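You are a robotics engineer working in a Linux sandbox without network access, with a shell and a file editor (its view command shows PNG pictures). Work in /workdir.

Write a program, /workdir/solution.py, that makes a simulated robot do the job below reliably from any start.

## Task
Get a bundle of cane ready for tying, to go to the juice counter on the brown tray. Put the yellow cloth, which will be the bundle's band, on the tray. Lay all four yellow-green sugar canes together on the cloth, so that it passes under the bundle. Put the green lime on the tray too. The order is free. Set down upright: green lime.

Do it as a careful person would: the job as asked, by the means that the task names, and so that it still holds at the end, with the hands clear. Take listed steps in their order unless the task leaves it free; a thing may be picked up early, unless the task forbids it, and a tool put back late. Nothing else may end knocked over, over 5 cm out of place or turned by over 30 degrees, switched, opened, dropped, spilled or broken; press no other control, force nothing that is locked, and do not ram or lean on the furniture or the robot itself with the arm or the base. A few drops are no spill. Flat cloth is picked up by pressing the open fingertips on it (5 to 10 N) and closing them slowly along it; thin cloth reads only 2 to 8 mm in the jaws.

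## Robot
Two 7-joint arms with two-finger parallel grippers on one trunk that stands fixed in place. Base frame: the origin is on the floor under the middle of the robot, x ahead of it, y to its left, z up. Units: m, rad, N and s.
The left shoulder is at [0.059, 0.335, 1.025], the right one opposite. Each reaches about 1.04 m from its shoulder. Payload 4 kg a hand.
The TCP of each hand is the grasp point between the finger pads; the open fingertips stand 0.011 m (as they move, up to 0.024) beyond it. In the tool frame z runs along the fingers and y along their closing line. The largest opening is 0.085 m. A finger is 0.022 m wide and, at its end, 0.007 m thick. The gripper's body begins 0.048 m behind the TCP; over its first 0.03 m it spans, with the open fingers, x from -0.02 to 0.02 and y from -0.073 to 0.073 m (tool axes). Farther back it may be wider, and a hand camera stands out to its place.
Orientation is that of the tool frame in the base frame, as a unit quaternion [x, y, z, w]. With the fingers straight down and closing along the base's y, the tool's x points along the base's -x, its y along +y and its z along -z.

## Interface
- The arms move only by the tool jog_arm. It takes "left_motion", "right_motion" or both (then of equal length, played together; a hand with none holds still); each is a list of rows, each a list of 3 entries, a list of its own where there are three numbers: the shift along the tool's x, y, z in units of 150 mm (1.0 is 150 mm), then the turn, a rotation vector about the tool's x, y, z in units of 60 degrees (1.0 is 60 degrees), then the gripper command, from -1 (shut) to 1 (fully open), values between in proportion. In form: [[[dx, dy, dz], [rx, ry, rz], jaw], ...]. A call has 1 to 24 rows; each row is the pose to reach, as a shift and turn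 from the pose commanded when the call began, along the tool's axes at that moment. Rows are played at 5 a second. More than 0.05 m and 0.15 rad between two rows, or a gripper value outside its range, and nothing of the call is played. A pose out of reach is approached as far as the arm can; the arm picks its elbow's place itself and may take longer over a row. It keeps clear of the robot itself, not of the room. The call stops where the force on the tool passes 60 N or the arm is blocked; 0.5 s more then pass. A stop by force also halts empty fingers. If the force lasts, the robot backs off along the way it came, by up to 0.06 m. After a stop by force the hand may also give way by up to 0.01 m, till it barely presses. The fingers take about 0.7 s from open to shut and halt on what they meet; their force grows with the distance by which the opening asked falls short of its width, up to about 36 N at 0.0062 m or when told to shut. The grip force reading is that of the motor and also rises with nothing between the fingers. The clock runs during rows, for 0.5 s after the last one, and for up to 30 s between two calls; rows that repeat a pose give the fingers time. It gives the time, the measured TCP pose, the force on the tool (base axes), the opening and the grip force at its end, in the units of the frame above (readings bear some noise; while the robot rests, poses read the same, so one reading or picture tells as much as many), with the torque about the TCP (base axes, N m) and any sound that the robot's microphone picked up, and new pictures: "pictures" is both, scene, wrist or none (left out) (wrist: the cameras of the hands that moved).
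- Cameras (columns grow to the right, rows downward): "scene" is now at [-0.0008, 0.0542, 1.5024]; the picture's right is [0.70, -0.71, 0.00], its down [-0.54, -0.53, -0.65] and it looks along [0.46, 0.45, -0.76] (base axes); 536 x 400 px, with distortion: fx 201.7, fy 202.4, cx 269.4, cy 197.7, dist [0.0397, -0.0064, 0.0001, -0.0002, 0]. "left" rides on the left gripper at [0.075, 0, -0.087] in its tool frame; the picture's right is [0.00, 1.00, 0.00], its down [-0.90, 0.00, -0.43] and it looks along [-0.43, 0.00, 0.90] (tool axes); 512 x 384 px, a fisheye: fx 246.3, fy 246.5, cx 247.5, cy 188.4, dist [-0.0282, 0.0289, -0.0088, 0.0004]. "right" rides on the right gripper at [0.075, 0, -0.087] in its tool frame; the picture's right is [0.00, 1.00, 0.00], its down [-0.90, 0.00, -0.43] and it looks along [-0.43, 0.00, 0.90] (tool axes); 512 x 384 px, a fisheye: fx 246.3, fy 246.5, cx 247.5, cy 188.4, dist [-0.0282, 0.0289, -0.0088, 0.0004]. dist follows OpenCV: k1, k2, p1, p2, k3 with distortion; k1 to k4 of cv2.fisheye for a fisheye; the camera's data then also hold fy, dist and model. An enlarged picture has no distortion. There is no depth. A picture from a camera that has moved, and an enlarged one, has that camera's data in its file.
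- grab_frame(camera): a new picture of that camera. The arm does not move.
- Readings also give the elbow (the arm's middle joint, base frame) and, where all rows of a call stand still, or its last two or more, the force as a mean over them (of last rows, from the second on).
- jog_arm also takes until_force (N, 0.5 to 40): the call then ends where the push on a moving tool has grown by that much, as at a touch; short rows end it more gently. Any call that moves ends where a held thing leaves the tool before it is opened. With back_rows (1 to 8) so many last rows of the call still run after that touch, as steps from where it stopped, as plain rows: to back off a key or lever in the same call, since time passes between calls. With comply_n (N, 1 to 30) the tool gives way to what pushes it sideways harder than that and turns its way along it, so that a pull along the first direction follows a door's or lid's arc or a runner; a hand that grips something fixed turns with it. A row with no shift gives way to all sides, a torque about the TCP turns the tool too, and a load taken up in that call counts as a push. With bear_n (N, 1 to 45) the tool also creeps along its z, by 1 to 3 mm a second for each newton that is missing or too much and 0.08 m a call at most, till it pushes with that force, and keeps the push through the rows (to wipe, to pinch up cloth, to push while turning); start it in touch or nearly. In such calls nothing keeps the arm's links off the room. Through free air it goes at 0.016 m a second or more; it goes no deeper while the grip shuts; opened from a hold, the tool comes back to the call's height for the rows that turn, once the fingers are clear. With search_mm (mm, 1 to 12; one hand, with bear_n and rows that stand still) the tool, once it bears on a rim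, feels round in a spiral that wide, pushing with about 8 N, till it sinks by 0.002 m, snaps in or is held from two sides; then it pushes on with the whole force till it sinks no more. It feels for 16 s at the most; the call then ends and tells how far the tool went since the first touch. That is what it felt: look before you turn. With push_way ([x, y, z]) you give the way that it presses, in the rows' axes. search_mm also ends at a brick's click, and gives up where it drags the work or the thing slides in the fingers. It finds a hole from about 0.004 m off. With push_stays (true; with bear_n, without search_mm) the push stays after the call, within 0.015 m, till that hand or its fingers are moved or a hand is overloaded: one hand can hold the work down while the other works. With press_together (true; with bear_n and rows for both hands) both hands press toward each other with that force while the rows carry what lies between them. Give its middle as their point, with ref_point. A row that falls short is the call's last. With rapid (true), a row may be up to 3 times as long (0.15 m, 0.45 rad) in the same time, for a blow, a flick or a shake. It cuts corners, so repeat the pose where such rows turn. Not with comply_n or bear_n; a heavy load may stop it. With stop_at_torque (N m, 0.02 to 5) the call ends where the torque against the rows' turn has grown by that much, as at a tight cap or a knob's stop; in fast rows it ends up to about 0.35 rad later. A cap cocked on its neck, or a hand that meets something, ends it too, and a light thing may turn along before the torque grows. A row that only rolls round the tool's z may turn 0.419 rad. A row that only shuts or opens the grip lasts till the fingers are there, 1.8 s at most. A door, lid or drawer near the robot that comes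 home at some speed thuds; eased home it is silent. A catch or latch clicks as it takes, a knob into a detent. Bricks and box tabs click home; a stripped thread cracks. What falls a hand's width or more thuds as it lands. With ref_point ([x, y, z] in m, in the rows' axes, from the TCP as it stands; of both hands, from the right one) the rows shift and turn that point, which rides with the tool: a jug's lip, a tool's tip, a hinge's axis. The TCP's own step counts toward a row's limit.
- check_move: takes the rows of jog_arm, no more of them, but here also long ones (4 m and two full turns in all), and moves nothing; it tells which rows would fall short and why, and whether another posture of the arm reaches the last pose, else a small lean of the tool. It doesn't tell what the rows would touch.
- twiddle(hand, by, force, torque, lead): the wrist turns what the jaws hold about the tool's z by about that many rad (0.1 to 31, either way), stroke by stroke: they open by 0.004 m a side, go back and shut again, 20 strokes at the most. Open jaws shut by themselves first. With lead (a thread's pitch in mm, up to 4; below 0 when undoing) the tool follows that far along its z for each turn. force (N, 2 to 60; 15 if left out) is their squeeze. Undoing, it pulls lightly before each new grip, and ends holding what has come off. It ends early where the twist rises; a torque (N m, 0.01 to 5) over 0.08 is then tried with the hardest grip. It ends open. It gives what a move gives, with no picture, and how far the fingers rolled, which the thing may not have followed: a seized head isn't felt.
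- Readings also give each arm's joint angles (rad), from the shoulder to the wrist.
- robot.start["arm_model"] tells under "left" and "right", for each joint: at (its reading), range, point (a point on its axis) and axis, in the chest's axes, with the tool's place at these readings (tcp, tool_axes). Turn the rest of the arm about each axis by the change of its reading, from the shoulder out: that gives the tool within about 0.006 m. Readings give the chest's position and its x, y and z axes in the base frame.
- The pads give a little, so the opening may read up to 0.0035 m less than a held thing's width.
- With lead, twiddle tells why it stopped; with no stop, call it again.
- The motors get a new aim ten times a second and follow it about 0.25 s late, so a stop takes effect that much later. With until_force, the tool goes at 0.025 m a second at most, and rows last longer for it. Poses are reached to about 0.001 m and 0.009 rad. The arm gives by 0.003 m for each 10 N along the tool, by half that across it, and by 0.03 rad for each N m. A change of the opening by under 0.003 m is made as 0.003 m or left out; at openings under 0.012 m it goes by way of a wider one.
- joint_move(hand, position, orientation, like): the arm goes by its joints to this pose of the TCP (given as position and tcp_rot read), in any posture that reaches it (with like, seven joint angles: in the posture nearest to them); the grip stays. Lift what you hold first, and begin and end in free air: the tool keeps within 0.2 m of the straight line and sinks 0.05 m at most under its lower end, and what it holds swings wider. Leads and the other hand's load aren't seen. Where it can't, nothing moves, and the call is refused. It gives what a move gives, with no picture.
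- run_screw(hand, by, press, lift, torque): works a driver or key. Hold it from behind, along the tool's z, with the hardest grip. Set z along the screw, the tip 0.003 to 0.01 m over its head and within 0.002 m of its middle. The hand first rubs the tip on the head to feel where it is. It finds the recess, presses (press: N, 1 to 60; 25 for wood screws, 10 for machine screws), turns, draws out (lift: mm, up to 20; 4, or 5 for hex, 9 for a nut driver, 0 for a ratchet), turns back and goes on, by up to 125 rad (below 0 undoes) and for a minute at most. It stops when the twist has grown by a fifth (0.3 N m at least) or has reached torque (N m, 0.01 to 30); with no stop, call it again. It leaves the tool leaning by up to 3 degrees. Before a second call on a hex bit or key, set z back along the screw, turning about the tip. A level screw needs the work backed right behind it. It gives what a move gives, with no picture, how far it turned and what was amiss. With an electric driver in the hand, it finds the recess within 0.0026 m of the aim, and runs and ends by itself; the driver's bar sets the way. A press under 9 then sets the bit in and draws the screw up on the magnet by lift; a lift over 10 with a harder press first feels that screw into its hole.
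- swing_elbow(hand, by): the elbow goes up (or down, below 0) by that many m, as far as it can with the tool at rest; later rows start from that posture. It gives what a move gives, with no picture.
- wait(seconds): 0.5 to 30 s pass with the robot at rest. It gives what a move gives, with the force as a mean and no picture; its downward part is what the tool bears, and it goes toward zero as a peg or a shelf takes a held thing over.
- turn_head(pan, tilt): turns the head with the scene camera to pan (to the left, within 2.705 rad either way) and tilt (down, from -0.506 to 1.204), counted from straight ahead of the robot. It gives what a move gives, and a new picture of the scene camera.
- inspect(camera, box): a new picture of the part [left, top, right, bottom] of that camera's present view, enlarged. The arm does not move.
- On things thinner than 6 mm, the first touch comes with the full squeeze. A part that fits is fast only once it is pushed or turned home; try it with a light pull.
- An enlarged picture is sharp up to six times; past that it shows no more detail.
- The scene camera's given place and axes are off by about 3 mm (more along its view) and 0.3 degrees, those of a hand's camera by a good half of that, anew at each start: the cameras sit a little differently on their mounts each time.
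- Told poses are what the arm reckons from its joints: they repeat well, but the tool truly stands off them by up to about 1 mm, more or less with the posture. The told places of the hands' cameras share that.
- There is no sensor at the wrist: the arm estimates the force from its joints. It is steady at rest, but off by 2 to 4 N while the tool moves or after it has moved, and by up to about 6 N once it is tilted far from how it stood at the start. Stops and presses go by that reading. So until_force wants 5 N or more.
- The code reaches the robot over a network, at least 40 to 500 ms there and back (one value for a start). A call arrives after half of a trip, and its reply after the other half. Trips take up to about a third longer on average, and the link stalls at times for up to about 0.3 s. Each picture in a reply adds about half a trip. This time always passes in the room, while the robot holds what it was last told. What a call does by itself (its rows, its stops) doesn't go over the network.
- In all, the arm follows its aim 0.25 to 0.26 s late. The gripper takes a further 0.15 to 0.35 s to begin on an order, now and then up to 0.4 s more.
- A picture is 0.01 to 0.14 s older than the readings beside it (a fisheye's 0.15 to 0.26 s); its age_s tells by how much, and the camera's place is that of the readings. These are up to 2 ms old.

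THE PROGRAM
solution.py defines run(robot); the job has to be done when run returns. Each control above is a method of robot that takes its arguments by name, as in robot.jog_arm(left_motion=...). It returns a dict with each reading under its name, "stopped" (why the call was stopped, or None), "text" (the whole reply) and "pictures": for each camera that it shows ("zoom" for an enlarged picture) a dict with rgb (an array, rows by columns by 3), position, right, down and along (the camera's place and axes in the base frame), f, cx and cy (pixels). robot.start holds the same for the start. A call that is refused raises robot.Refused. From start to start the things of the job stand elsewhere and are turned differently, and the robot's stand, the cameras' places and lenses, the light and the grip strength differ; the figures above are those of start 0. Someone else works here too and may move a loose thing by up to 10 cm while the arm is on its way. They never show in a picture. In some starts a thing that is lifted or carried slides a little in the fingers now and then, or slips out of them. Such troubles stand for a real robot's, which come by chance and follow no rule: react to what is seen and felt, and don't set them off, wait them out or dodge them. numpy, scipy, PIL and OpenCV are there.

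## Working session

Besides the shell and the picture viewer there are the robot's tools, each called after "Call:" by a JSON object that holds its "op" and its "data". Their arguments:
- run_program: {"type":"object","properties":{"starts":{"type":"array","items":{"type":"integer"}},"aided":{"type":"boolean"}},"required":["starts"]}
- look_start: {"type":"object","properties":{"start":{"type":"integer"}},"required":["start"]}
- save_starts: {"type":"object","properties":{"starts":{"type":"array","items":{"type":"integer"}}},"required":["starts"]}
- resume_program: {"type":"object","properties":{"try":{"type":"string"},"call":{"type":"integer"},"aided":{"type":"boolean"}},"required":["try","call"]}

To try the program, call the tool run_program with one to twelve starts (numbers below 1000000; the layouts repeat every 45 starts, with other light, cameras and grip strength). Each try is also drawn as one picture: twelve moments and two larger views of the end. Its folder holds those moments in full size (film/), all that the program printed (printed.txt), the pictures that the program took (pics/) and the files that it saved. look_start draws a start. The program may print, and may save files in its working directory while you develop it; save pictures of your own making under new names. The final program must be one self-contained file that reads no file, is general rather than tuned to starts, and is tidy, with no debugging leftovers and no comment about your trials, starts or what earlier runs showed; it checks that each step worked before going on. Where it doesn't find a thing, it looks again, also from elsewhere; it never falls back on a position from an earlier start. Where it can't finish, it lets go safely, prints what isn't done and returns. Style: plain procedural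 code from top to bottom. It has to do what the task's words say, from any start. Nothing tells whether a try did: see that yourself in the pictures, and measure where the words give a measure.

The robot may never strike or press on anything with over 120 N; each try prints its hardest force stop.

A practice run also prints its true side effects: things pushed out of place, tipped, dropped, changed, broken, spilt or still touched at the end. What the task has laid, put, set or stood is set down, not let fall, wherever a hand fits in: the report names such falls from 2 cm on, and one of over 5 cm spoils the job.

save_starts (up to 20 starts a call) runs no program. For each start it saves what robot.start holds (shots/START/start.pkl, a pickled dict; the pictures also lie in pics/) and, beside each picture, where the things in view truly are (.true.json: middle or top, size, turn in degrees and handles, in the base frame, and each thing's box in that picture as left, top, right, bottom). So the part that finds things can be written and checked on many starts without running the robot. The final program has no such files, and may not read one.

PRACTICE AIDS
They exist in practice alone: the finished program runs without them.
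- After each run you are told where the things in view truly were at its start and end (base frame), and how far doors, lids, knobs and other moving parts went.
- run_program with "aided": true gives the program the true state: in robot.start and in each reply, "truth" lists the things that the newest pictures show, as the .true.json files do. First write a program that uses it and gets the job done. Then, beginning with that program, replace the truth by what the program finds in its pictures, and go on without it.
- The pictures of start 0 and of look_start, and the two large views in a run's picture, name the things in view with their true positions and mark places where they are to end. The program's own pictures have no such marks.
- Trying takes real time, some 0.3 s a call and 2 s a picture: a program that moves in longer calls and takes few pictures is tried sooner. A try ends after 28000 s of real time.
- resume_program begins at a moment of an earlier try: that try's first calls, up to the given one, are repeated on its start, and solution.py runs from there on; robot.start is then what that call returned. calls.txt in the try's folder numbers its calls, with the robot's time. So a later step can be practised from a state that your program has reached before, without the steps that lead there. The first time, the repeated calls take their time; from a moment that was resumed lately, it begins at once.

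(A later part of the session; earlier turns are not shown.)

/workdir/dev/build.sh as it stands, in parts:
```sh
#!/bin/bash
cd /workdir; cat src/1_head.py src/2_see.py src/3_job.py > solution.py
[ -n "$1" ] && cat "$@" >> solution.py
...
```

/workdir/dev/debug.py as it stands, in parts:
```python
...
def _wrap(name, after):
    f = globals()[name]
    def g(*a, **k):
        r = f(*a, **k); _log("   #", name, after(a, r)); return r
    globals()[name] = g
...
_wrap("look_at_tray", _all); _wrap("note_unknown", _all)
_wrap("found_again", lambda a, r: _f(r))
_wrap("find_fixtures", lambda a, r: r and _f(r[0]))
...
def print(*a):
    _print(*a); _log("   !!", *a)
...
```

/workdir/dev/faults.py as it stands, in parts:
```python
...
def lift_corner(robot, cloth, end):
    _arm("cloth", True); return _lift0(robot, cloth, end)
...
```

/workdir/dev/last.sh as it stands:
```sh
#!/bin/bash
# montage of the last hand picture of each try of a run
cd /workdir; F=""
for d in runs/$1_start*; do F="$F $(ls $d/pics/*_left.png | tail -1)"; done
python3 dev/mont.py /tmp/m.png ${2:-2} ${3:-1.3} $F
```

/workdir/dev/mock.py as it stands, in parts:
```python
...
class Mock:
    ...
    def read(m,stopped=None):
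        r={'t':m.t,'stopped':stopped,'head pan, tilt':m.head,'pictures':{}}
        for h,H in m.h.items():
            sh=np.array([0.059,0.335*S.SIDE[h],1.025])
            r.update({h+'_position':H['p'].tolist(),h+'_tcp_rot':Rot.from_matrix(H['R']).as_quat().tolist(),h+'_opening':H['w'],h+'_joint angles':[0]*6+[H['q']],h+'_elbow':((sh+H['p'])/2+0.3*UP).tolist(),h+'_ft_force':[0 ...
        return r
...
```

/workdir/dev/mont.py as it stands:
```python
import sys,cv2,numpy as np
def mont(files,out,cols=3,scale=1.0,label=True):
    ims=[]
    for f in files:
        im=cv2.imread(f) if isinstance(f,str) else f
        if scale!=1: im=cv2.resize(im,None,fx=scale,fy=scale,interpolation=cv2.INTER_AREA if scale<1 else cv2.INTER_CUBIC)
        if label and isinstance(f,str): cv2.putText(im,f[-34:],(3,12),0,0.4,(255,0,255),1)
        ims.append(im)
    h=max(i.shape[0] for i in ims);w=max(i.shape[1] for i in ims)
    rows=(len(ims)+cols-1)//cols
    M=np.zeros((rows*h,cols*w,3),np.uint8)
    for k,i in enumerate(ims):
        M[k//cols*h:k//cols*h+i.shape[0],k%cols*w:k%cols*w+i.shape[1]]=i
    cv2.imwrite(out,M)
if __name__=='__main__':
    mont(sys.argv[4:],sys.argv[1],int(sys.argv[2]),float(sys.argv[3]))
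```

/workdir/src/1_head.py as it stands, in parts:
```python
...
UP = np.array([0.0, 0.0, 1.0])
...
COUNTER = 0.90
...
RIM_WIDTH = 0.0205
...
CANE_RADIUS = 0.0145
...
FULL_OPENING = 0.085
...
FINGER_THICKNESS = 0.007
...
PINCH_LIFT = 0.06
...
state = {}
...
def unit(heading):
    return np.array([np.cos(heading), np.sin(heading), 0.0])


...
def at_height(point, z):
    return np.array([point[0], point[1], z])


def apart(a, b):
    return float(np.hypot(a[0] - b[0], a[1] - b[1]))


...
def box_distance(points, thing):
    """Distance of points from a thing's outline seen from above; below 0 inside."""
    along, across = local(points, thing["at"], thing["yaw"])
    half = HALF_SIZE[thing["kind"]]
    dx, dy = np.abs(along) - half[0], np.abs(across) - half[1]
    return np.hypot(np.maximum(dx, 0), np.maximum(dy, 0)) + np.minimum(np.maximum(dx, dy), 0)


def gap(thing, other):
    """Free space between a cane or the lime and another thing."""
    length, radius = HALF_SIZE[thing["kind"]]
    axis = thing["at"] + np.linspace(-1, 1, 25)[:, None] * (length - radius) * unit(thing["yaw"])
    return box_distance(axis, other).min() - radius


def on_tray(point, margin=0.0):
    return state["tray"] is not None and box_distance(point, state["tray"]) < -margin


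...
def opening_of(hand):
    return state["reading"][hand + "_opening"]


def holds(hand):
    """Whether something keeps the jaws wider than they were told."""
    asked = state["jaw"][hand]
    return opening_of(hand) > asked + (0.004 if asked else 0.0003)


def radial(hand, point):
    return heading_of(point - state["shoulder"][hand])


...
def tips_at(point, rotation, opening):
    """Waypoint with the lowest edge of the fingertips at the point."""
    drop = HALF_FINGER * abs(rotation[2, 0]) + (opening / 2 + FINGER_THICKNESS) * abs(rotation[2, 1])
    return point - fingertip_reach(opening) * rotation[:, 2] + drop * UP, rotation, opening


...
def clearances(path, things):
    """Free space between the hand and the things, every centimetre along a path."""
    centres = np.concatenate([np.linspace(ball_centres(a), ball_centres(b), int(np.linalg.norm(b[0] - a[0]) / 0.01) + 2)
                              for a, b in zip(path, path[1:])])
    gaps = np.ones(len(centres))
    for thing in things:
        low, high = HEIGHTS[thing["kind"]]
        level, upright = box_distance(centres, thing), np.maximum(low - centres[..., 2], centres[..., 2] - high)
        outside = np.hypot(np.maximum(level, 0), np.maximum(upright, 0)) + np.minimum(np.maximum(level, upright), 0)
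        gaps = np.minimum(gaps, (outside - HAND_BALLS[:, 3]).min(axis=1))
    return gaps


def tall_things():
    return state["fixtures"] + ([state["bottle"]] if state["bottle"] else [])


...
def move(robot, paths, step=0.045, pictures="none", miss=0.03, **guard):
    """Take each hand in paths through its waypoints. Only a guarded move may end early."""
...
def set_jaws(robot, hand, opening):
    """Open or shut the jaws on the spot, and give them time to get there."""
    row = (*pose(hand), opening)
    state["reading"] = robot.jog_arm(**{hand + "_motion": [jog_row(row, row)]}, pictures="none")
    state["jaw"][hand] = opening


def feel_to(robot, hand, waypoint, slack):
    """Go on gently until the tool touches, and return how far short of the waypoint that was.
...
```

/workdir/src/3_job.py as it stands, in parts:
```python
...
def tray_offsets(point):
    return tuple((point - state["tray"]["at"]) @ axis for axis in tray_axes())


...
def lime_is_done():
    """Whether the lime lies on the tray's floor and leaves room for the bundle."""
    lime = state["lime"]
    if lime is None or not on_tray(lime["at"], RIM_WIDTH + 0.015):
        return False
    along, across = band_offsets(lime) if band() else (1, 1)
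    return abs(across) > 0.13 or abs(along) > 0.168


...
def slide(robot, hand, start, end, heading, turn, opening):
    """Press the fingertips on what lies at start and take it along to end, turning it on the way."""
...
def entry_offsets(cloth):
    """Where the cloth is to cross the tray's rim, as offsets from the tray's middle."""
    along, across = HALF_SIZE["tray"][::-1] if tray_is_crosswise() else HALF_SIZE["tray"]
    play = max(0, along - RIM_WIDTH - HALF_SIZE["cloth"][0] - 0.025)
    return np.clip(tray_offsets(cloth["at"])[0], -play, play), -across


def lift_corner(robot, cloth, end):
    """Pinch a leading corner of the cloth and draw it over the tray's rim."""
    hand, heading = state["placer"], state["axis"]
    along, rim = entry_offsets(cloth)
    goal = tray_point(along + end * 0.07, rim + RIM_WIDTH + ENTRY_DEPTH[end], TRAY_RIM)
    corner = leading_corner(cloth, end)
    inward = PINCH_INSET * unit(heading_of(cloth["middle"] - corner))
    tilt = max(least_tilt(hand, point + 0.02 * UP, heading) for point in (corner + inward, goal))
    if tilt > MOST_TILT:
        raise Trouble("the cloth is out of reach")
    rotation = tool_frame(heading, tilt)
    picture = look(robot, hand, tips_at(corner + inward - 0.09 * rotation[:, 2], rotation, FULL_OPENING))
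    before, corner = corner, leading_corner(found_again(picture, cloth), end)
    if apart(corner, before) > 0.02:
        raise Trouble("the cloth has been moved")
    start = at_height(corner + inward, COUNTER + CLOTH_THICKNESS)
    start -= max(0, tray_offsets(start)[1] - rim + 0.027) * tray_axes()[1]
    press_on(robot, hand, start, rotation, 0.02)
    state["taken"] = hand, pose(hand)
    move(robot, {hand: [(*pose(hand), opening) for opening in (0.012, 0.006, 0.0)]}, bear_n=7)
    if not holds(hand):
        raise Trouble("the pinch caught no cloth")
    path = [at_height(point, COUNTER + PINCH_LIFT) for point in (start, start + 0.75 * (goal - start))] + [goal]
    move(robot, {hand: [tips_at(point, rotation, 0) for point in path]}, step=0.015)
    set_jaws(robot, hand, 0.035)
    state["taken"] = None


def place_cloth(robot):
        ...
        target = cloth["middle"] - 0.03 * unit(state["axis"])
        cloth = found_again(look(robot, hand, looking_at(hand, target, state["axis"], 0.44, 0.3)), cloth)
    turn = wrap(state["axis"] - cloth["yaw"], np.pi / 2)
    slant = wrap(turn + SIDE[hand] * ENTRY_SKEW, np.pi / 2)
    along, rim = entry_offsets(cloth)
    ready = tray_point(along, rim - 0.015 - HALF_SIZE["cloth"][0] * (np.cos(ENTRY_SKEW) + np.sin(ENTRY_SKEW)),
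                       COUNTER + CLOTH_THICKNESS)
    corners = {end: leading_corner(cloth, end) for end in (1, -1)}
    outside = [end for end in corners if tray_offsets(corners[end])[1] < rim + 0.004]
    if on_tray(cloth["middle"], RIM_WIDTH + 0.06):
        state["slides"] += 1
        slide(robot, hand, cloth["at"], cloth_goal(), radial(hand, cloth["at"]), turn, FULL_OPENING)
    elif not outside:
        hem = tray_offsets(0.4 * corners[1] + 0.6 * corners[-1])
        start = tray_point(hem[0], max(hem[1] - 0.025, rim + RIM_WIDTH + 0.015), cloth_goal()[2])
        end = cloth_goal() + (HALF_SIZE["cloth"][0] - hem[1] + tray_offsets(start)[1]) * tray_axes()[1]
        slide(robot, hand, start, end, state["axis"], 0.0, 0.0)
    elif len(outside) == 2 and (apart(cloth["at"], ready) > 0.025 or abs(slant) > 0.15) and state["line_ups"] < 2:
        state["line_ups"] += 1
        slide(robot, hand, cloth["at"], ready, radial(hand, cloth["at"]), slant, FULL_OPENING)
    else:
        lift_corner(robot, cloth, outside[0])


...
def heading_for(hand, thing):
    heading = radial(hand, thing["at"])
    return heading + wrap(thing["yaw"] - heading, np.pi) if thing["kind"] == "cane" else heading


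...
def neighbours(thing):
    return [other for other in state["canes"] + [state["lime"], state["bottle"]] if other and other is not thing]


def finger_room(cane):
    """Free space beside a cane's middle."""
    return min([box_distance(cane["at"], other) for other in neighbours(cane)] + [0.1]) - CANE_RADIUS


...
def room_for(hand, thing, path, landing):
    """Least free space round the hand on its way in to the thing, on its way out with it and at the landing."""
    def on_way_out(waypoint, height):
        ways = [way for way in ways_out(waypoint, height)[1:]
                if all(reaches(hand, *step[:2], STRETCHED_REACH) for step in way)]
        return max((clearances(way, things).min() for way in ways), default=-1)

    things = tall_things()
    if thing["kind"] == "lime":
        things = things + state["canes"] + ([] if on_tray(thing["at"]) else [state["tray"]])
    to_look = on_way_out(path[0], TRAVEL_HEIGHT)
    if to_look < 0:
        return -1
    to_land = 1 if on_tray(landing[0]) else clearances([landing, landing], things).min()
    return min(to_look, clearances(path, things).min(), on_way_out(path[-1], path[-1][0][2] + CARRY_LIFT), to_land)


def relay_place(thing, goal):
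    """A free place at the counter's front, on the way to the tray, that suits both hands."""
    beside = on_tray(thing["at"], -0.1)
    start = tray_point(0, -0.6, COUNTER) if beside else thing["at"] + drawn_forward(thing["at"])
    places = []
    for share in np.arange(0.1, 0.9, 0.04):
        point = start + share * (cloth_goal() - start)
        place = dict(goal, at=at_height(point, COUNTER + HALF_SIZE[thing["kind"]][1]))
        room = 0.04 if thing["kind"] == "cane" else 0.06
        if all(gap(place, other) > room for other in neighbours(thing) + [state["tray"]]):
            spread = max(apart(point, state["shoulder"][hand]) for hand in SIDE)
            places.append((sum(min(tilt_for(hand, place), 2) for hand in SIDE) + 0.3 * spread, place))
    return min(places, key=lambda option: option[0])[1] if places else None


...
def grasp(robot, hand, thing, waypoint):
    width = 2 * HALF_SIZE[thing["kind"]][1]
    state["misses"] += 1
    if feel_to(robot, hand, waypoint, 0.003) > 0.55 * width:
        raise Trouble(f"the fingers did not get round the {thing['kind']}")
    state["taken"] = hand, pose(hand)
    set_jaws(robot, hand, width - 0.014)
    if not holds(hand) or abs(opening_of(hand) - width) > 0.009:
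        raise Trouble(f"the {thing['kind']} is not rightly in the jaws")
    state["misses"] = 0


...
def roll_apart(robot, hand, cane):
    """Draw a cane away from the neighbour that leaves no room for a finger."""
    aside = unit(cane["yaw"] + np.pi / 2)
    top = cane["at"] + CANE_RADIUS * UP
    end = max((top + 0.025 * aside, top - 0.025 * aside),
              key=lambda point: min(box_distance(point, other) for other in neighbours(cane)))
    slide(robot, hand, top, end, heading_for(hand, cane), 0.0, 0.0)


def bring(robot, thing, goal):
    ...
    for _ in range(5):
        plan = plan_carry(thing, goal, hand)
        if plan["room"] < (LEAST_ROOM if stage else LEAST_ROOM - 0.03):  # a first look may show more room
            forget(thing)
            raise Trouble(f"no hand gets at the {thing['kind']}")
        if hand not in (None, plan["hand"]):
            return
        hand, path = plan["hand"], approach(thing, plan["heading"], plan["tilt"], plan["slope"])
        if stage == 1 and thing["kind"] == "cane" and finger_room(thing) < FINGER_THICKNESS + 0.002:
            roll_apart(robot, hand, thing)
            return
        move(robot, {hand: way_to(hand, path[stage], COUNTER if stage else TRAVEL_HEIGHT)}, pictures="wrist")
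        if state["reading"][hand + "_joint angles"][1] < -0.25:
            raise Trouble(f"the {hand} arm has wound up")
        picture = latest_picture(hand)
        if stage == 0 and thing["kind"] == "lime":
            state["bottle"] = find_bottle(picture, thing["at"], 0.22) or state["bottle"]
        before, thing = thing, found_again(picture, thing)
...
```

View /tmp/m.png

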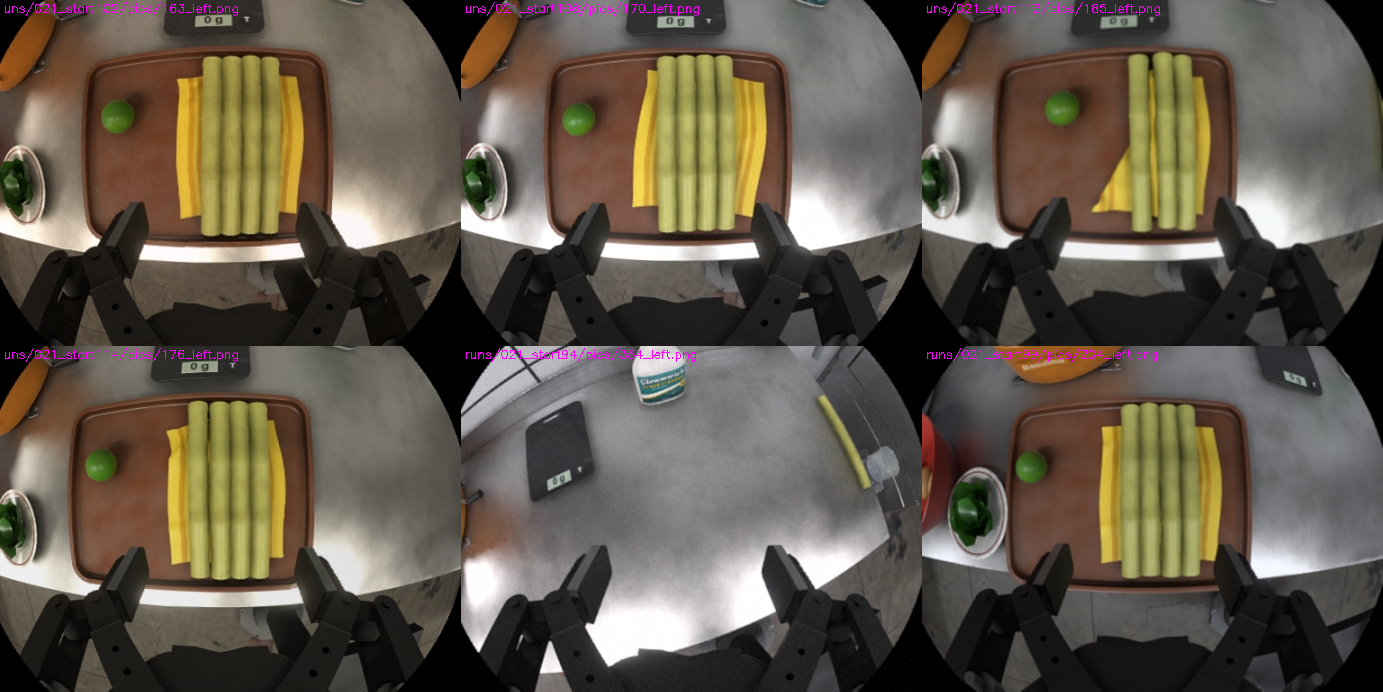

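```bash
cd /workdir; python3 - <<'E'
import glob,re
for who in ('feel_to<grasp','feel_to<carry'):
  n=0
  for f in sorted(glob.glob('runs/0[12]*/log.txt')):
    L=open(f).read().splitlines()
    for a,b in zip(L,L[1:]):
        n+= who in a
        if who in a and who in b and 'TOUCH' in b: print(f[5:-8],re.sub(r' q=.*','',b))
  print(who,n)
E
python3 - <<'E'
import glob,re,numpy as np
# where the leading corners lay after each corner lift is not logged; print truth centre after the first lift instead
for f in sorted(glob.glob('/workdir/runs/0{16,17,20}*/log.txt'))[:0]: pass
E
grep -c 'lift_corner' runs/0{16,17,20}*/log.txt | tr '\n' ' '
```

```text
020_start58 164 416.5 feel_to<grasp l p=[0.78, 0.286, 0.941] w=0.0524 F=[-0.1, -1.4, 0.0]
020_start67 131 344.4 feel_to<grasp l p=[0.781, 0.264, 0.938] w=0.0353 F=[-1.3, 0.3, 1.6]
020_start67 167 421.7 feel_to<grasp l p=[0.768, 0.272, 0.944] w=0.0524 F=[0.4, -0.4, 1.5]
021_start108 119 306.9 feel_to<grasp l p=[0.678, 0.156, 0.935] w=0.0524 F=[0.7, -0.9, 1.0]
021_start99 57 161.7 feel_to<grasp l p=[0.694, 0.116, 0.94] w=0.0522 F=[-0.2, -0.7, -0.6]
feel_to<grasp 359
016_start45 62 182.1 feel_to<carry l p=[0.249, 0.681, 0.933] w=0.0272 F=[0.5, 0.5, 2.7]
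017_start51 71 193.3 feel_to<carry l p=[0.654, 0.323, 0.937] w=0.0273 F=[0.1, 0.7, 0.4]
020_start58 107 290.2 feel_to<carry l p=[0.765, 0.268, 0.946] w=0.0272 F=[-0.7, 0.5, -1.8]
020_start58 132 346.6 feel_to<carry l p=[0.773, 0.281, 0.939] w=0.0272 F=[0.9, 0.2, 0.4]
020_start58 156 398.4 feel_to<carry l p=[0.769, 0.286, 0.945] w=0.0272 F=[0.1, -0.8, -0.6]
020_start61 100 276.2 feel_to<carry l p=[0.765, 0.278, 0.951] w=0.0273 F=[0.5, 0.4, 1.3]
020_start67 103 276.0 feel_to<carry l p=[0.646, 0.292, 0.937] w=0.0273 F=[0.7, 0.4, 1.6]
020_start67 123 326.2 feel_to<carry l p=[0.771, 0.26, 0.946] w=0.0276 F=[1.0, 0.2, 1.4]
020_start67 146 376.0 feel_to<carry l p=[0.772, 0.266, 0.945] w=0.0273 F=[-0.8, -0.3, 1.7]
020_start67 159 404.5 feel_to<carry l p=[0.768, 0.271, 0.938] w=0.0273 F=[-0.1, 0.4, 2.2]
021_start102 125 328.9 feel_to<carry l p=[0.704, 0.516, 0.937] w=0.0460 F=[-1.1, -0.9, 0.0]
021_start108 123 315.3 feel_to<carry l p=[0.657, 0.283, 0.94] w=0.0272 F=[1.0, -1.5, -0.7]
021_start99 61 170.9 feel_to<carry l p=[0.662, 0.345, 0.949] w=0.0278 F=[1.6, -0.1, 0.1]
feel_to<carry 365
runs/016_start45/log.txt:5 runs/016_start46/log.txt:5 runs/016_start50/log.txt:5 runs/016_start53/log.txt:5 runs/016_start55/log.txt:5 runs/016_start60/log.txt:5 runs/016_start71/log.txt:5 runs/016_start73/log.txt:5 runs/017_start51/log.txt:5 runs/017_start52/log.txt:5 runs/017_start54/log.txt:5 runs/017_start56/log.txt:5 runs/017_start57/log.txt:5 runs/017_start59/log.txt:5 runs/017_start60/log.txt:5 runs/017_start71/log.txt:5 runs/020_start58/log.txt:5 runs/020_start61/log.txt:5 runs/020_start62/log.txt:5 runs/020_start63/log.txt:5 runs/020_start64/log.txt:5 runs/020_start66/log.txt:5 runs/020_start67/log.txt:5 runs/020_start68/log.txt:5 runs/020_start69/log.txt:5 runs/020_start70/log.txt:5 runs/020_start72/log.txt:5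 runs/020_start74/log.txt:5 
```

```bash
cd /workdir; python3 - <<'E'
def rep(s,a,b):
    assert s.count(a)==1,(s.count(a),a)
    return s.replace(a,b)
p='src/1_head.py'; s=open(p).read()
s=rep(s,'''def gap(thing, other):''','''def obstacle_distance(points, thing):
    """Like box_distance, but of the tray only the rim counts, with a margin."""
    distance = box_distance(points, thing)
    return np.abs(distance + RIM_WIDTH / 2) - RIM_WIDTH / 2 - 0.004 if thing["kind"] == "tray" else distance


def gap(thing, other):''')
s=rep(s,'''        level, upright = box_distance(centres, thing), np.maximum(low - centres[..., 2], centres[..., 2] - high)
''','''        level, upright = obstacle_distance(centres, thing), np.maximum(low - centres[..., 2], centres[..., 2] - high)
''')
open(p,'w').write(s)

p='src/3_job.py'; s=open(p).read()
s=rep(s,'''    return [other for other in state["canes"] + [state["lime"], state["bottle"]] if other and other is not thing]


def finger_room(cane):
    """Free space beside a cane's middle."""
    return min([box_distance(cane["at"], other) for other in neighbours(cane)] + [0.1]) - CANE_RADIUS
''','''    others = state["canes"] + [state["lime"], state["bottle"], state["tray"]]
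    return [other for other in others if other and other is not thing]


def finger_room(cane, shift=0):
    """Free space beside a cane's middle, as it lies or after a shift."""
    return min(obstacle_distance(cane["at"] + shift, other) for other in neighbours(cane)) - CANE_RADIUS
''')
s=rep(s,'''    things = tall_things()
    if thing["kind"] == "lime":
        things = things + state["canes"] + ([] if on_tray(thing["at"]) else [state["tray"]])
''','''    things = tall_things() + (neighbours(thing) if thing["kind"] == "lime" else [])
''')
s=rep(s,'''for other in neighbours(thing) + [state["tray"]]):''','''for other in neighbours(thing)):''')
s=rep(s,'''    aside = unit(cane["yaw"] + np.pi / 2)
    top = cane["at"] + CANE_RADIUS * UP
    end = max((top + 0.025 * aside, top - 0.025 * aside),
              key=lambda point: min(box_distance(point, other) for other in neighbours(cane)))
    slide(robot, hand, top, end, heading_for(hand, cane), 0.0, 0.0)
''','''    aside = unit(cane["yaw"] + np.pi / 2)
    shift = max((0.015 * aside, -0.015 * aside), key=lambda shift: finger_room(cane, shift))
    top = cane["at"] + CANE_RADIUS * UP
    slide(robot, hand, top, top + 2 * shift, heading_for(hand, cane), 0.0, 0.0)
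''')
s=rep(s,'''"""Draw a cane away from the neighbour that leaves no room for a finger."""''','''"""Roll a cane away from the neighbour or the rim that leaves no room for a finger."""''')
s=rep(s,'''        if stage == 1 and thing["kind"] == "cane" and finger_room(thing) < FINGER_THICKNESS + 0.002:
''','''        room_needed = FINGER_THICKNESS + (0.008 if state["misses"] else 0.002)
        if stage == 1 and thing["kind"] == "cane" and finger_room(thing) < room_needed:
''')
s=rep(s,'''    if feel_to(robot, hand, waypoint, 0.003) > 0.55 * width:''','''    if feel_to(robot, hand, waypoint, 0.003) > 0.25 * width:''')
s=rep(s,'''    if not holds(hand) or abs(opening_of(hand) - width) > 0.009:
''','''    if not width - 0.009 < opening_of(hand) < width + 0.0003:  # any wider, and something else is in the jaws too
''')
s=rep(s,'''on_tray(lime["at"], RIM_WIDTH + 0.015)''','''on_tray(lime["at"], RIM_WIDTH + 0.008)''')
# cloth
s=rep(s,'''    path = [at_height(point, COUNTER + PINCH_LIFT) for point in (start, start + 0.75 * (goal - start))] + [goal]
    move(robot, {hand: [tips_at(point, rotation, 0) for point in path]}, step=0.015)
    set_jaws(robot, hand, 0.035)
    state["taken"] = None
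''','''    state.update(taken=None, line_ups=0)
    path = [at_height(point, COUNTER + PINCH_LIFT) for point in (start, start + 0.75 * (goal - start))] + [goal]
    move(robot, {hand: [tips_at(point, rotation, 0) for point in path]}, step=0.015)
    set_jaws(robot, hand, 0.035)
''') if False else s
s=rep(s,'''    path = [at_height(point, COUNTER + PINCH_LIFT)''','''    state["line_ups"] = 0
    path = [at_height(point, COUNTER + PINCH_LIFT)''')
s=rep(s,'''    outside = [end for end in corners if tray_offsets(corners[end])[1] < rim + 0.004]
''','''    depths = {end: tray_offsets(corners[end])[1] - rim for end in corners}
''')
s=rep(s,'''    elif not outside:
        hem =''','''    elif depths[1] < RIM_WIDTH + 0.025:
        if (apart(cloth["at"], ready) > 0.025 or abs(slant) > 0.15) and state["line_ups"] < 2:
            state["line_ups"] += 1
            slide(robot, hand, cloth["at"], ready, radial(hand, cloth["at"]), slant, FULL_OPENING)
        else:
            lift_corner(robot, cloth, 1)
    elif depths[-1] < 0.004:
        lift_corner(robot, cloth, -1)
    else:
        hem =''')
s=rep(s,'''    elif len(outside) == 2 and (apart(cloth["at"], ready) > 0.025 or abs(slant) > 0.15) and state["line_ups"] < 2:
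        state["line_ups"] += 1
        slide(robot, hand, cloth["at"], ready, radial(hand, cloth["at"]), slant, FULL_OPENING)
    else:
        lift_corner(robot, cloth, outside[0])
''','')
open(p,'w').write(s)

p='dev/debug.py'; s=open(p).read()
s=rep(s,'''_wrap("found_again",''','''_wrap("leading_corner", lambda a, r: "%d depth %.3f" % (a[1], tray_offsets(r)[1] - entry_offsets(a[0])[1]))
_wrap("found_again",''')
open(p,'w').write(s)
E
sh dev/build.sh; python3 dev/tplan.py | cut -c1-100 | sed -n '1,3p;9p;11p;15,16p;21p;23p;27p'; sed -n '/^def place_cloth/,/^# ----/p' src/3_job.py; grep -n "FINGER_THICKNESS" src/3_job.py; sh dev/build.sh dev/debug.py dev/faults.py
```

```text
1262 solution.py
0 l h-0.79 t1.04 s0.8 relay room 0.025 | l h-0.89 t0.86 s1.0 goal  room 0.019 ['l0.3/41', 'l0.3/35',
1 l h-0.47 t1.14 s0.7 relay room 0.011 | l h-0.47 t1.14 s0.7 relay room 0.043 ['l0.6/78', 'r0.3/35',
2 r h-0.19 t0.68 s1.2 relay room 0.022 |  ['l0.7/101', 'l0.7/98', 'l0.7/121', 'l0.8/170'] 0.2s
8 r h-0.38 t0.82 s1.0 relay room 0.026 |  ['l0.7/98', 'l0.8/101', 'l0.8/131', 'r0.3/122'] 0.2s
10 r h-0.12 t1.04 s0.1 relay room 0.004 | r h-0.32 t1.15 s0.7 relay room 0.028 ['r0.3/41', 'r0.3/35'
14 r h+0.13 t0.64 s1.2 relay room 0.015 |  ['l0.7/101', 'l0.7/98', 'l0.7/121', 'l0.8/170'] 0.2s
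15 l h-0.28 t0.92 s0.9 goal  room 0.007 |  ['r0.3/41', 'r0.3/35', 'r0.3/76', 'r0.3/122'] 0.1s
20 r h+0.12 t1.02 s0.8 relay room 0.024 | r h+0.22 t0.98 s0.1 relay room 0.026 ['r0.3/41', 'r0.3/35'
22 r h-0.22 t1.02 s0.1 relay room 0.004 | r h-0.32 t1.15 s0.7 relay room 0.027 ['r0.3/41', 'r0.3/35'
26 r h+0.31 t0.84 s1.0 relay room 0.018 |  ['r0.3/41', 'r0.3/35', 'r0.3/76', 'r0.3/122'] 0.1s
def place_cloth(robot):
    """One step toward the cloth lying flat and square on the tray.

    A hem dragged squarely against the rim folds under, so the cloth goes in aslant, far corner first.
    """
    if state["cloth"] is None:
        search(robot, "cloth")
        return
    hand, cloth = state["placer"], state["cloth"]
    if not on_tray(cloth["middle"], RIM_WIDTH):
        target = cloth["middle"] - 0.03 * unit(state["axis"])
        cloth = found_again(look(robot, hand, looking_at(hand, target, state["axis"], 0.44, 0.3)), cloth)
    turn = wrap(state["axis"] - cloth["yaw"], np.pi / 2)
    slant = wrap(turn + SIDE[hand] * ENTRY_SKEW, np.pi / 2)
    along, rim = entry_offsets(cloth)
    ready = tray_point(along, rim - 0.015 - HALF_SIZE["cloth"][0] * (np.cos(ENTRY_SKEW) + np.sin(ENTRY_SKEW)),
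                       COUNTER + CLOTH_THICKNESS)
    corners = {end: leading_corner(cloth, end) for end in (1, -1)}
    depths = {end: tray_offsets(corners[end])[1] - rim for end in corners}
    if on_tray(cloth["middle"], RIM_WIDTH + 0.06):
        state["slides"] += 1
        slide(robot, hand, cloth["at"], cloth_goal(), radial(hand, cloth["at"]), turn, FULL_OPENING)
    elif depths[1] < RIM_WIDTH + 0.025:
        if (apart(cloth["at"], ready) > 0.025 or abs(slant) > 0.15) and state["line_ups"] < 2:
            state["line_ups"] += 1
            slide(robot, hand, cloth["at"], ready, radial(hand, cloth["at"]), slant, FULL_OPENING)
        else:
            lift_corner(robot, cloth, 1)
    elif depths[-1] < 0.004:
        lift_corner(robot, cloth, -1)
    else:
        hem = tray_offsets(0.4 * corners[1] + 0.6 * corners[-1])
        start = tray_point(hem[0], max(hem[1] - 0.025, rim + RIM_WIDTH + 0.015), cloth_goal()[2])
        end = cloth_goal() + (HALF_SIZE["cloth"][0] - hem[1] + tray_offsets(start)[1]) * tray_axes()[1]
        slide(robot, hand, start, end, state["axis"], 0.0, 0.0)


# ---------------------------------------------------------------- carrying a cane or the lime
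339:    return 2 * CANE_RADIUS + np.clip(finger_room(thing) - FINGER_THICKNESS, 0.006, 0.023)
466:        room_needed = FINGER_THICKNESS + (0.008 if state["misses"] else 0.002)
509:        outer = max(side * across) + CANE_RADIUS + FINGER_THICKNESS
510:        inner = side * centre + len(canes) * CANE_RADIUS + FINGER_THICKNESS + slack
533:    cane = min(askew or loose, key=lambda cane: apart(cane["at"], band()[0]) + (finger_room(cane) < FINGER_THICKNESS))
1342 solution.py
```

Call:
{"op": "run_program", "data": {"starts": [99,94,113,114], "aided": true}}

```text
start 99: the program ran to its end; ended at 370 s after 132 calls; force stops 0; side effects: none; picture: runs/022_start99/film.png
truly, at the start (base frame, m): yellow wiping cloth middle [0.647, -0.002, 0.901], its own corners [[0.536, 0.112, 0.901], [0.531, -0.106, 0.902], [0.751, -0.112, 0.901], [0.756, 0.106, 0.902]], 100% lying open; tray1 top [0.66, 0.34, 0.904], turned 180.0 degrees; sugar cane middle [0.75, -0.16, 0.914], turned -90.0 degrees; sugar cane middle [0.75, -0.225, 0.914], turned -90.0 degrees; sugar cane middle [0.75, -0.29, 0.914], turned -90.0 degrees; sugar cane middle [0.75, -0.35, 0.914], turned -90.0 degrees; green lime middle [0.822, 0.054, 0.926], turned -57.0 degrees
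truly, at the end (base frame, m): yellow wiping cloth middle [0.661, 0.276, 0.905], its own corners [[0.545, 0.375, 0.905], [0.552, 0.177, 0.906], [0.772, 0.185, 0.905], [0.76, 0.38, 0.907]], 93% lying open; tray1 top [0.66, 0.34, 0.904], turned 180.0 degrees; sugar cane middle [0.665, 0.292, 0.919], turned 90.0 degrees; sugar cane middle [0.664, 0.321, 0.919], turned -90.0 degrees; sugar cane middle [0.664, 0.262, 0.919], turned -90.0 degrees; sugar cane middle [0.665, 0.233, 0.919], turned -90.0 degrees; green lime middle [0.705, 0.466, 0.93], turned -25.0 degrees; washed lettuce middle [0.595, 0.73, 0.93], turned -109.0 degrees; side plate middle [0.595, 0.73, 0.91], turned 27.0 degrees; serving tray middle [0.66, 0.34, 0.909], turned 180.0 degrees
truly, parts that move: kitchen scale tare button slides from 0 (shut) to 2 (open) mm: -0 at the start, -0 to -0 on the way, -0 at the end; vegetable bench top drawer slides from 0 (shut) to 432 (open) mm: 0 at the start, 0 to 0 on the way, 0 at the end; salad spinner crank turns from 0 (shut) to 360 (open) degrees: 0 at the start, 0 to 0 on the way, 0 at the end; spray bottle trigger turns from 0 (shut) to 20 (open) degrees: -0 at the start, -0 to -0 on the way, -0 at the end; sanitiser dispenser button slides from 0 (shut) to 4 (open) mm: -0 at the start, -0 to -0 on the way, -0 at the end; salad spinner basket turns from 0 (shut) to 360 (open) degrees: 0 at the start, 0 to 0 on the way, 0 at the end; salad spinner lid turns from 0 (shut) to 85 (open) degrees: -0 at the start, -0 to -0 on the way, -0 at the end
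the cane has slipped out; looking again
the cane has slipped out; looking again
done

start 94: the program ran to its end; ended at 448 s after 166 calls; force stops 0; side effects: sugar cane was let fall 3 cm into its place; picture: runs/022_start94/film.png
truly, at the start (base frame, m): yellow wiping cloth middle [0.647, -0.002, 0.901], its own corners [[0.536, 0.112, 0.901], [0.531, -0.106, 0.902], [0.751, -0.112, 0.901], [0.756, 0.106, 0.902]], 100% lying open; tray1 top [0.623, 0.347, 0.904], turned -90.0 degrees; sugar cane middle [0.75, -0.16, 0.914], turned -90.0 degrees; sugar cane middle [0.75, -0.225, 0.914], turned -90.0 degrees; sugar cane middle [0.75, -0.29, 0.914], turned -90.0 degrees; sugar cane middle [0.75, -0.35, 0.914], turned -90.0 degrees; green lime middle [0.898, 0.088, 0.926], turned -49.0 degrees; serving tray middle [0.623, 0.347, 0.909], turned -90.0 degrees
truly, at the end (base frame, m): yellow wiping cloth middle [0.605, 0.341, 0.905], its own corners [[0.474, 0.428, 0.911], [0.514, 0.215, 0.906], [0.73, 0.257, 0.905], [0.684, 0.467, 0.906]], 100% lying open; tray1 top [0.623, 0.347, 0.904], turned -90.0 degrees; sugar cane middle [0.584, 0.402, 0.919], turned -91.0 degrees; sugar cane middle [0.641, 0.156, 0.914], turned -90.0 degrees; sugar cane middle [0.584, 0.36, 0.919], turned -89.0 degrees; sugar cane middle [0.587, 0.315, 0.919], turned -89.0 degrees; green lime middle [0.773, 0.42, 0.93], turned -26.0 degrees; washed lettuce middle [0.595, 0.73, 0.93], turned -109.0 degrees; side plate middle [0.595, 0.73, 0.91], turned 27.0 degrees; serving tray middle [0.623, 0.347, 0.909], turned -90.0 degrees
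truly, parts that move: kitchen scale tare button slides from 0 (shut) to 2 (open) mm: -0 at the start, -0 to -0 on the way, -0 at the end; vegetable bench top drawer slides from 0 (shut) to 432 (open) mm: 0 at the start, 0 to 0 on the way, 0 at the end; salad spinner crank turns from 0 (shut) to 360 (open) degrees: 0 at the start, 0 to 0 on the way, 0 at the end; spray bottle trigger turns from 0 (shut) to 20 (open) degrees: -0 at the start, -0 to -0 on the way, -0 at the end; sanitiser dispenser button slides from 0 (shut) to 4 (open) mm: -0 at the start, -0 to -0 on the way, -0 at the end; salad spinner basket turns from 0 (shut) to 360 (open) degrees: 0 at the start, 0 to 0 on the way, 0 at the end
the cane has slipped out; looking again
not done: the canes together on the cloth

start 113: the program ran to its end; ended at 406 s after 139 calls; force stops 0; side effects: lime1 tipped; picture: runs/022_start113/film.png
truly, at the start (base frame, m): yellow wiping cloth middle [0.647, -0.002, 0.901], its own corners [[0.536, 0.112, 0.901], [0.531, -0.106, 0.902], [0.751, -0.112, 0.901], [0.756, 0.106, 0.902]], 100% lying open; tray1 top [0.66, 0.34, 0.904], turned 180.0 degrees; sugar cane middle [0.75, -0.16, 0.914], turned -90.0 degrees; sugar cane middle [0.75, -0.225, 0.914], turned -90.0 degrees; sugar cane middle [0.75, -0.29, 0.914], turned -90.0 degrees; sugar cane middle [0.75, -0.35, 0.914], turned -90.0 degrees; green lime middle [0.834, -0.044, 0.926], turned -79.0 degrees
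truly, at the end (base frame, m): yellow wiping cloth middle [0.662, 0.288, 0.906], its own corners [[0.543, 0.374, 0.905], [0.554, 0.203, 0.906], [0.772, 0.203, 0.905], [0.761, 0.378, 0.91]], 83% lying open; tray1 top [0.66, 0.34, 0.904], turned 180.0 degrees; sugar cane middle [0.662, 0.326, 0.919], turned -90.0 degrees; sugar cane middle [0.664, 0.298, 0.919], turned -90.0 degrees; sugar cane middle [0.666, 0.263, 0.919], turned -92.0 degrees; sugar cane middle [0.664, 0.235, 0.919], turned -92.0 degrees; green lime middle [0.703, 0.47, 0.927], turned 56.0 degrees; washed lettuce middle [0.595, 0.73, 0.93], turned -109.0 degrees; side plate middle [0.595, 0.73, 0.91], turned 27.0 degrees; serving tray middle [0.66, 0.34, 0.909], turned 180.0 degrees
truly, parts that move: kitchen scale tare button slides from 0 (shut) to 2 (open) mm: -0 at the start, -0 to -0 on the way, -0 at the end; vegetable bench top drawer slides from 0 (shut) to 432 (open) mm: 0 at the start, 0 to 0 on the way, 0 at the end; spray bottle trigger turns from 0 (shut) to 20 (open) degrees: -0 at the start, -0 to -0 on the way, -0 at the end; salad spinner crank turns from 0 (shut) to 360 (open) degrees: 0 at the start, 0 to 0 on the way, 0 at the end; sanitiser dispenser button slides from 0 (shut) to 4 (open) mm: -0 at the start, -0 to -0 on the way, -0 at the end; salad spinner basket turns from 0 (shut) to 360 (open) degrees: 0 at the start, 0 to 0 on the way, 0 at the end; salad spinner lid turns from 0 (shut) to 85 (open) degrees: -0 at the start, -0 to -0 on the way, -0 at the end
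the lime has slipped out; looking again
the cane has slipped out; looking again
done

start 114: the program ran to its end; ended at 358 s after 142 calls; force stops 0; side effects: none; picture: runs/022_start114/film.png
truly, at the start (base frame, m): yellow wiping cloth middle [0.647, 0.048, 0.901], its own corners [[0.536, 0.162, 0.901], [0.531, -0.056, 0.902], [0.751, -0.062, 0.901], [0.756, 0.156, 0.902]], 100% lying open; tray1 top [0.66, 0.39, 0.904], turned 180.0 degrees; sugar cane middle [0.75, -0.11, 0.914], turned -90.0 degrees; sugar cane middle [0.75, -0.175, 0.914], turned -90.0 degrees; sugar cane middle [0.75, -0.24, 0.914], turned -90.0 degrees; sugar cane middle [0.75, -0.3, 0.914], turned -90.0 degrees; green lime middle [0.85, 0.068, 0.926], turned -97.0 degrees; serving tray middle [0.66, 0.39, 0.909], turned 180.0 degrees
truly, at the end (base frame, m): yellow wiping cloth middle [0.662, 0.318, 0.905], its own corners [[0.546, 0.409, 0.905], [0.55, 0.221, 0.906], [0.77, 0.224, 0.905], [0.765, 0.415, 0.907]], 92% lying open; tray1 top [0.66, 0.39, 0.904], turned 180.0 degrees; sugar cane middle [0.656, 0.374, 0.919], turned 91.0 degrees; sugar cane middle [0.663, 0.346, 0.919], turned -89.0 degrees; sugar cane middle [0.664, 0.288, 0.919], turned -89.0 degrees; sugar cane middle [0.66, 0.317, 0.919], turned -89.0 degrees; green lime middle [0.703, 0.516, 0.93], turned -62.0 degrees; washed lettuce middle [0.595, 0.78, 0.93], turned -109.0 degrees; side plate middle [0.595, 0.78, 0.91], turned 27.0 degrees; serving tray middle [0.66, 0.39, 0.909], turned 180.0 degrees
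truly, parts that move: kitchen scale tare button slides from 0 (shut) to 2 (open) mm: -0 at the start, -0 to -0 on the way, -0 at the end; vegetable bench top drawer slides from 0 (shut) to 432 (open) mm: 0 at the start, 0 to 0 on the way, 0 at the end; salad spinner crank turns from 0 (shut) to 360 (open) degrees: 0 at the start, 0 to 0 on the way, 0 at the end; spray bottle trigger turns from 0 (shut) to 20 (open) degrees: -0 at the start, -0 to -0 on the way, -0 at the end; sanitiser dispenser button slides from 0 (shut) to 4 (open) mm: -0 at the start, -0 to -0 on the way, -0 at the end; salad spinner basket turns from 0 (shut) to 360 (open) degrees: 0 at the start, 0 to 0 on the way, 0 at the end; salad spinner lid turns from 0 (shut) to 85 (open) degrees: -0 at the start, -0 to -0 on the way, -0 at the end
the cane has slipped out; looking again
the cane has slipped out; looking again
done
```

```bash
cd /workdir; sed 's/ q=\[[^]]*\]//g; s/ B (.*$//' runs/022_start94/log.txt | grep -E 'INJ|!!|@|depth|slide<|push_together<pl' | cut -c1-170 | head -50; grep 'look_at_tray T' runs/022_start94/log.txt | sed 's/ B (.*$//' | tail -14 | uniq | cut -c1-300 | sed -n '1,3p;14p'; sh dev/last.sh 022 4 0.7
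```

```text
   @ C[0.647, -0.002, 0.901] yNone tNone 1.0 T[0.623, 0.347, 0.904] y-90.0 tNone  K[0.75, -0.16, 0.914] y-90.0 t90  K[0.75, -0.225, 0.914] y-90.0 t90  K[0.75, -0.29, 0.91
   @ B[0.995, 0.05, 1.035] y-90.0 t0 
   # leading_corner 1 depth -0.089
   # leading_corner -1 depth -0.080
8 23.9 slide<place_cloth l p=[0.65, 0.03, 0.914] w=0.0855 F=[1.2, -2.1, 5.4] 
   @ C[0.647, 0.031, 0.901] yNone tNone 1.0
   # leading_corner 1 depth -0.017
   # leading_corner -1 depth -0.100
   # leading_corner 1 depth -0.017
   # leading_corner 1 depth -0.021
   !! INJECTED DROP at [0.711 0.244 0.985]
   @ C[0.669, 0.125, 0.904] yNone tNone 1.0
   # leading_corner 1 depth 0.062
   # leading_corner -1 depth -0.014
   # leading_corner -1 depth -0.014
   # leading_corner -1 depth -0.016
   @ C[0.663, 0.158, 0.907] yNone tNone 0.82
   # leading_corner 1 depth 0.069
   # leading_corner -1 depth 0.051
30 80.4 slide<place_cloth l p=[0.586, 0.433, 0.931] w=0.0000 F=[0.5, -2.4, 5.5] 
   @ C[0.604, 0.341, 0.905] yNone tNone 1.0
   @ L[0.773, 0.42, 0.93] y-26.0 t0 
   @ K[0.694, 0.011, 0.914] y-90.0 t90 
   @ K[0.584, 0.399, 0.919] y-90.0 t90 
   @ K[0.683, 0.014, 0.914] y-89.0 t90 
   !! INJECTED DROP at [0.628 0.215 0.974]
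   !! the cane has slipped out; looking again
   @ K[0.641, 0.156, 0.914] y-90.0 t90 
   @ K[0.678, 0.002, 0.914] y-88.0 t90 
   @ K[0.584, 0.402, 0.919] y-91.0 t90  K[0.584, 0.357, 0.919] y-89.0 t90 
   @ K[0.672, -0.003, 0.914] y-88.0 t90 
   @ K[0.584, 0.36, 0.919] y-89.0 t90  K[0.587, 0.315, 0.919] y-89.0 t90 
   !! not done: the canes together on the cloth
   # look_at_tray T (0.631 0.345 1|0.48 0.00) C (0.607 0.338 10|0.55 0.01) area 0.57 L (0.781 0.419 0|1.00 0.00) K (0.590 0.311 1|0.96 0.04) (0.587 0.358 1|0.99 0.01) (0.587 0.401 -1|0.96 0.04) band [0.592 0.336 0.114]
   # look_at_tray T (0.632 0.345 1|0.48 0.00) C (0.607 0.339 10|0.55 0.01) area 0.57 L (0.781 0.420 -0|1.00 0.00) K (0.590 0.312 1|0.97 0.03) (0.587 0.359 1|0.99 0.01) (0.587 0.402 -1|0.95 0.05) band [0.592 0.336 0.114]
   # look_at_tray T (0.633 0.344 1|0.48 0.00) C (0.607 0.338 10|0.54 0.01) area 0.57 L (0.781 0.419 -0|0.99 0.01) K (0.587 0.358 1|0.99 0.01) (0.587 0.401 -1|0.95 0.05) (0.590 0.311 1|0.97 0.03) band [0.593 0.336 0.114]
   # look_at_tray T (0.632 0.345 1|0.48 0.00) C (0.607 0.339 10|0.55 0.01) area 0.57 L (0.781 0.420 -1|1.00 0.00) K (0.590 0.312 1|0.97 0.03) (0.587 0.359 1|1.00 0.00) (0.587 0.402 -1|0.95 0.05) band [0.592 0.336 0.114]
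```

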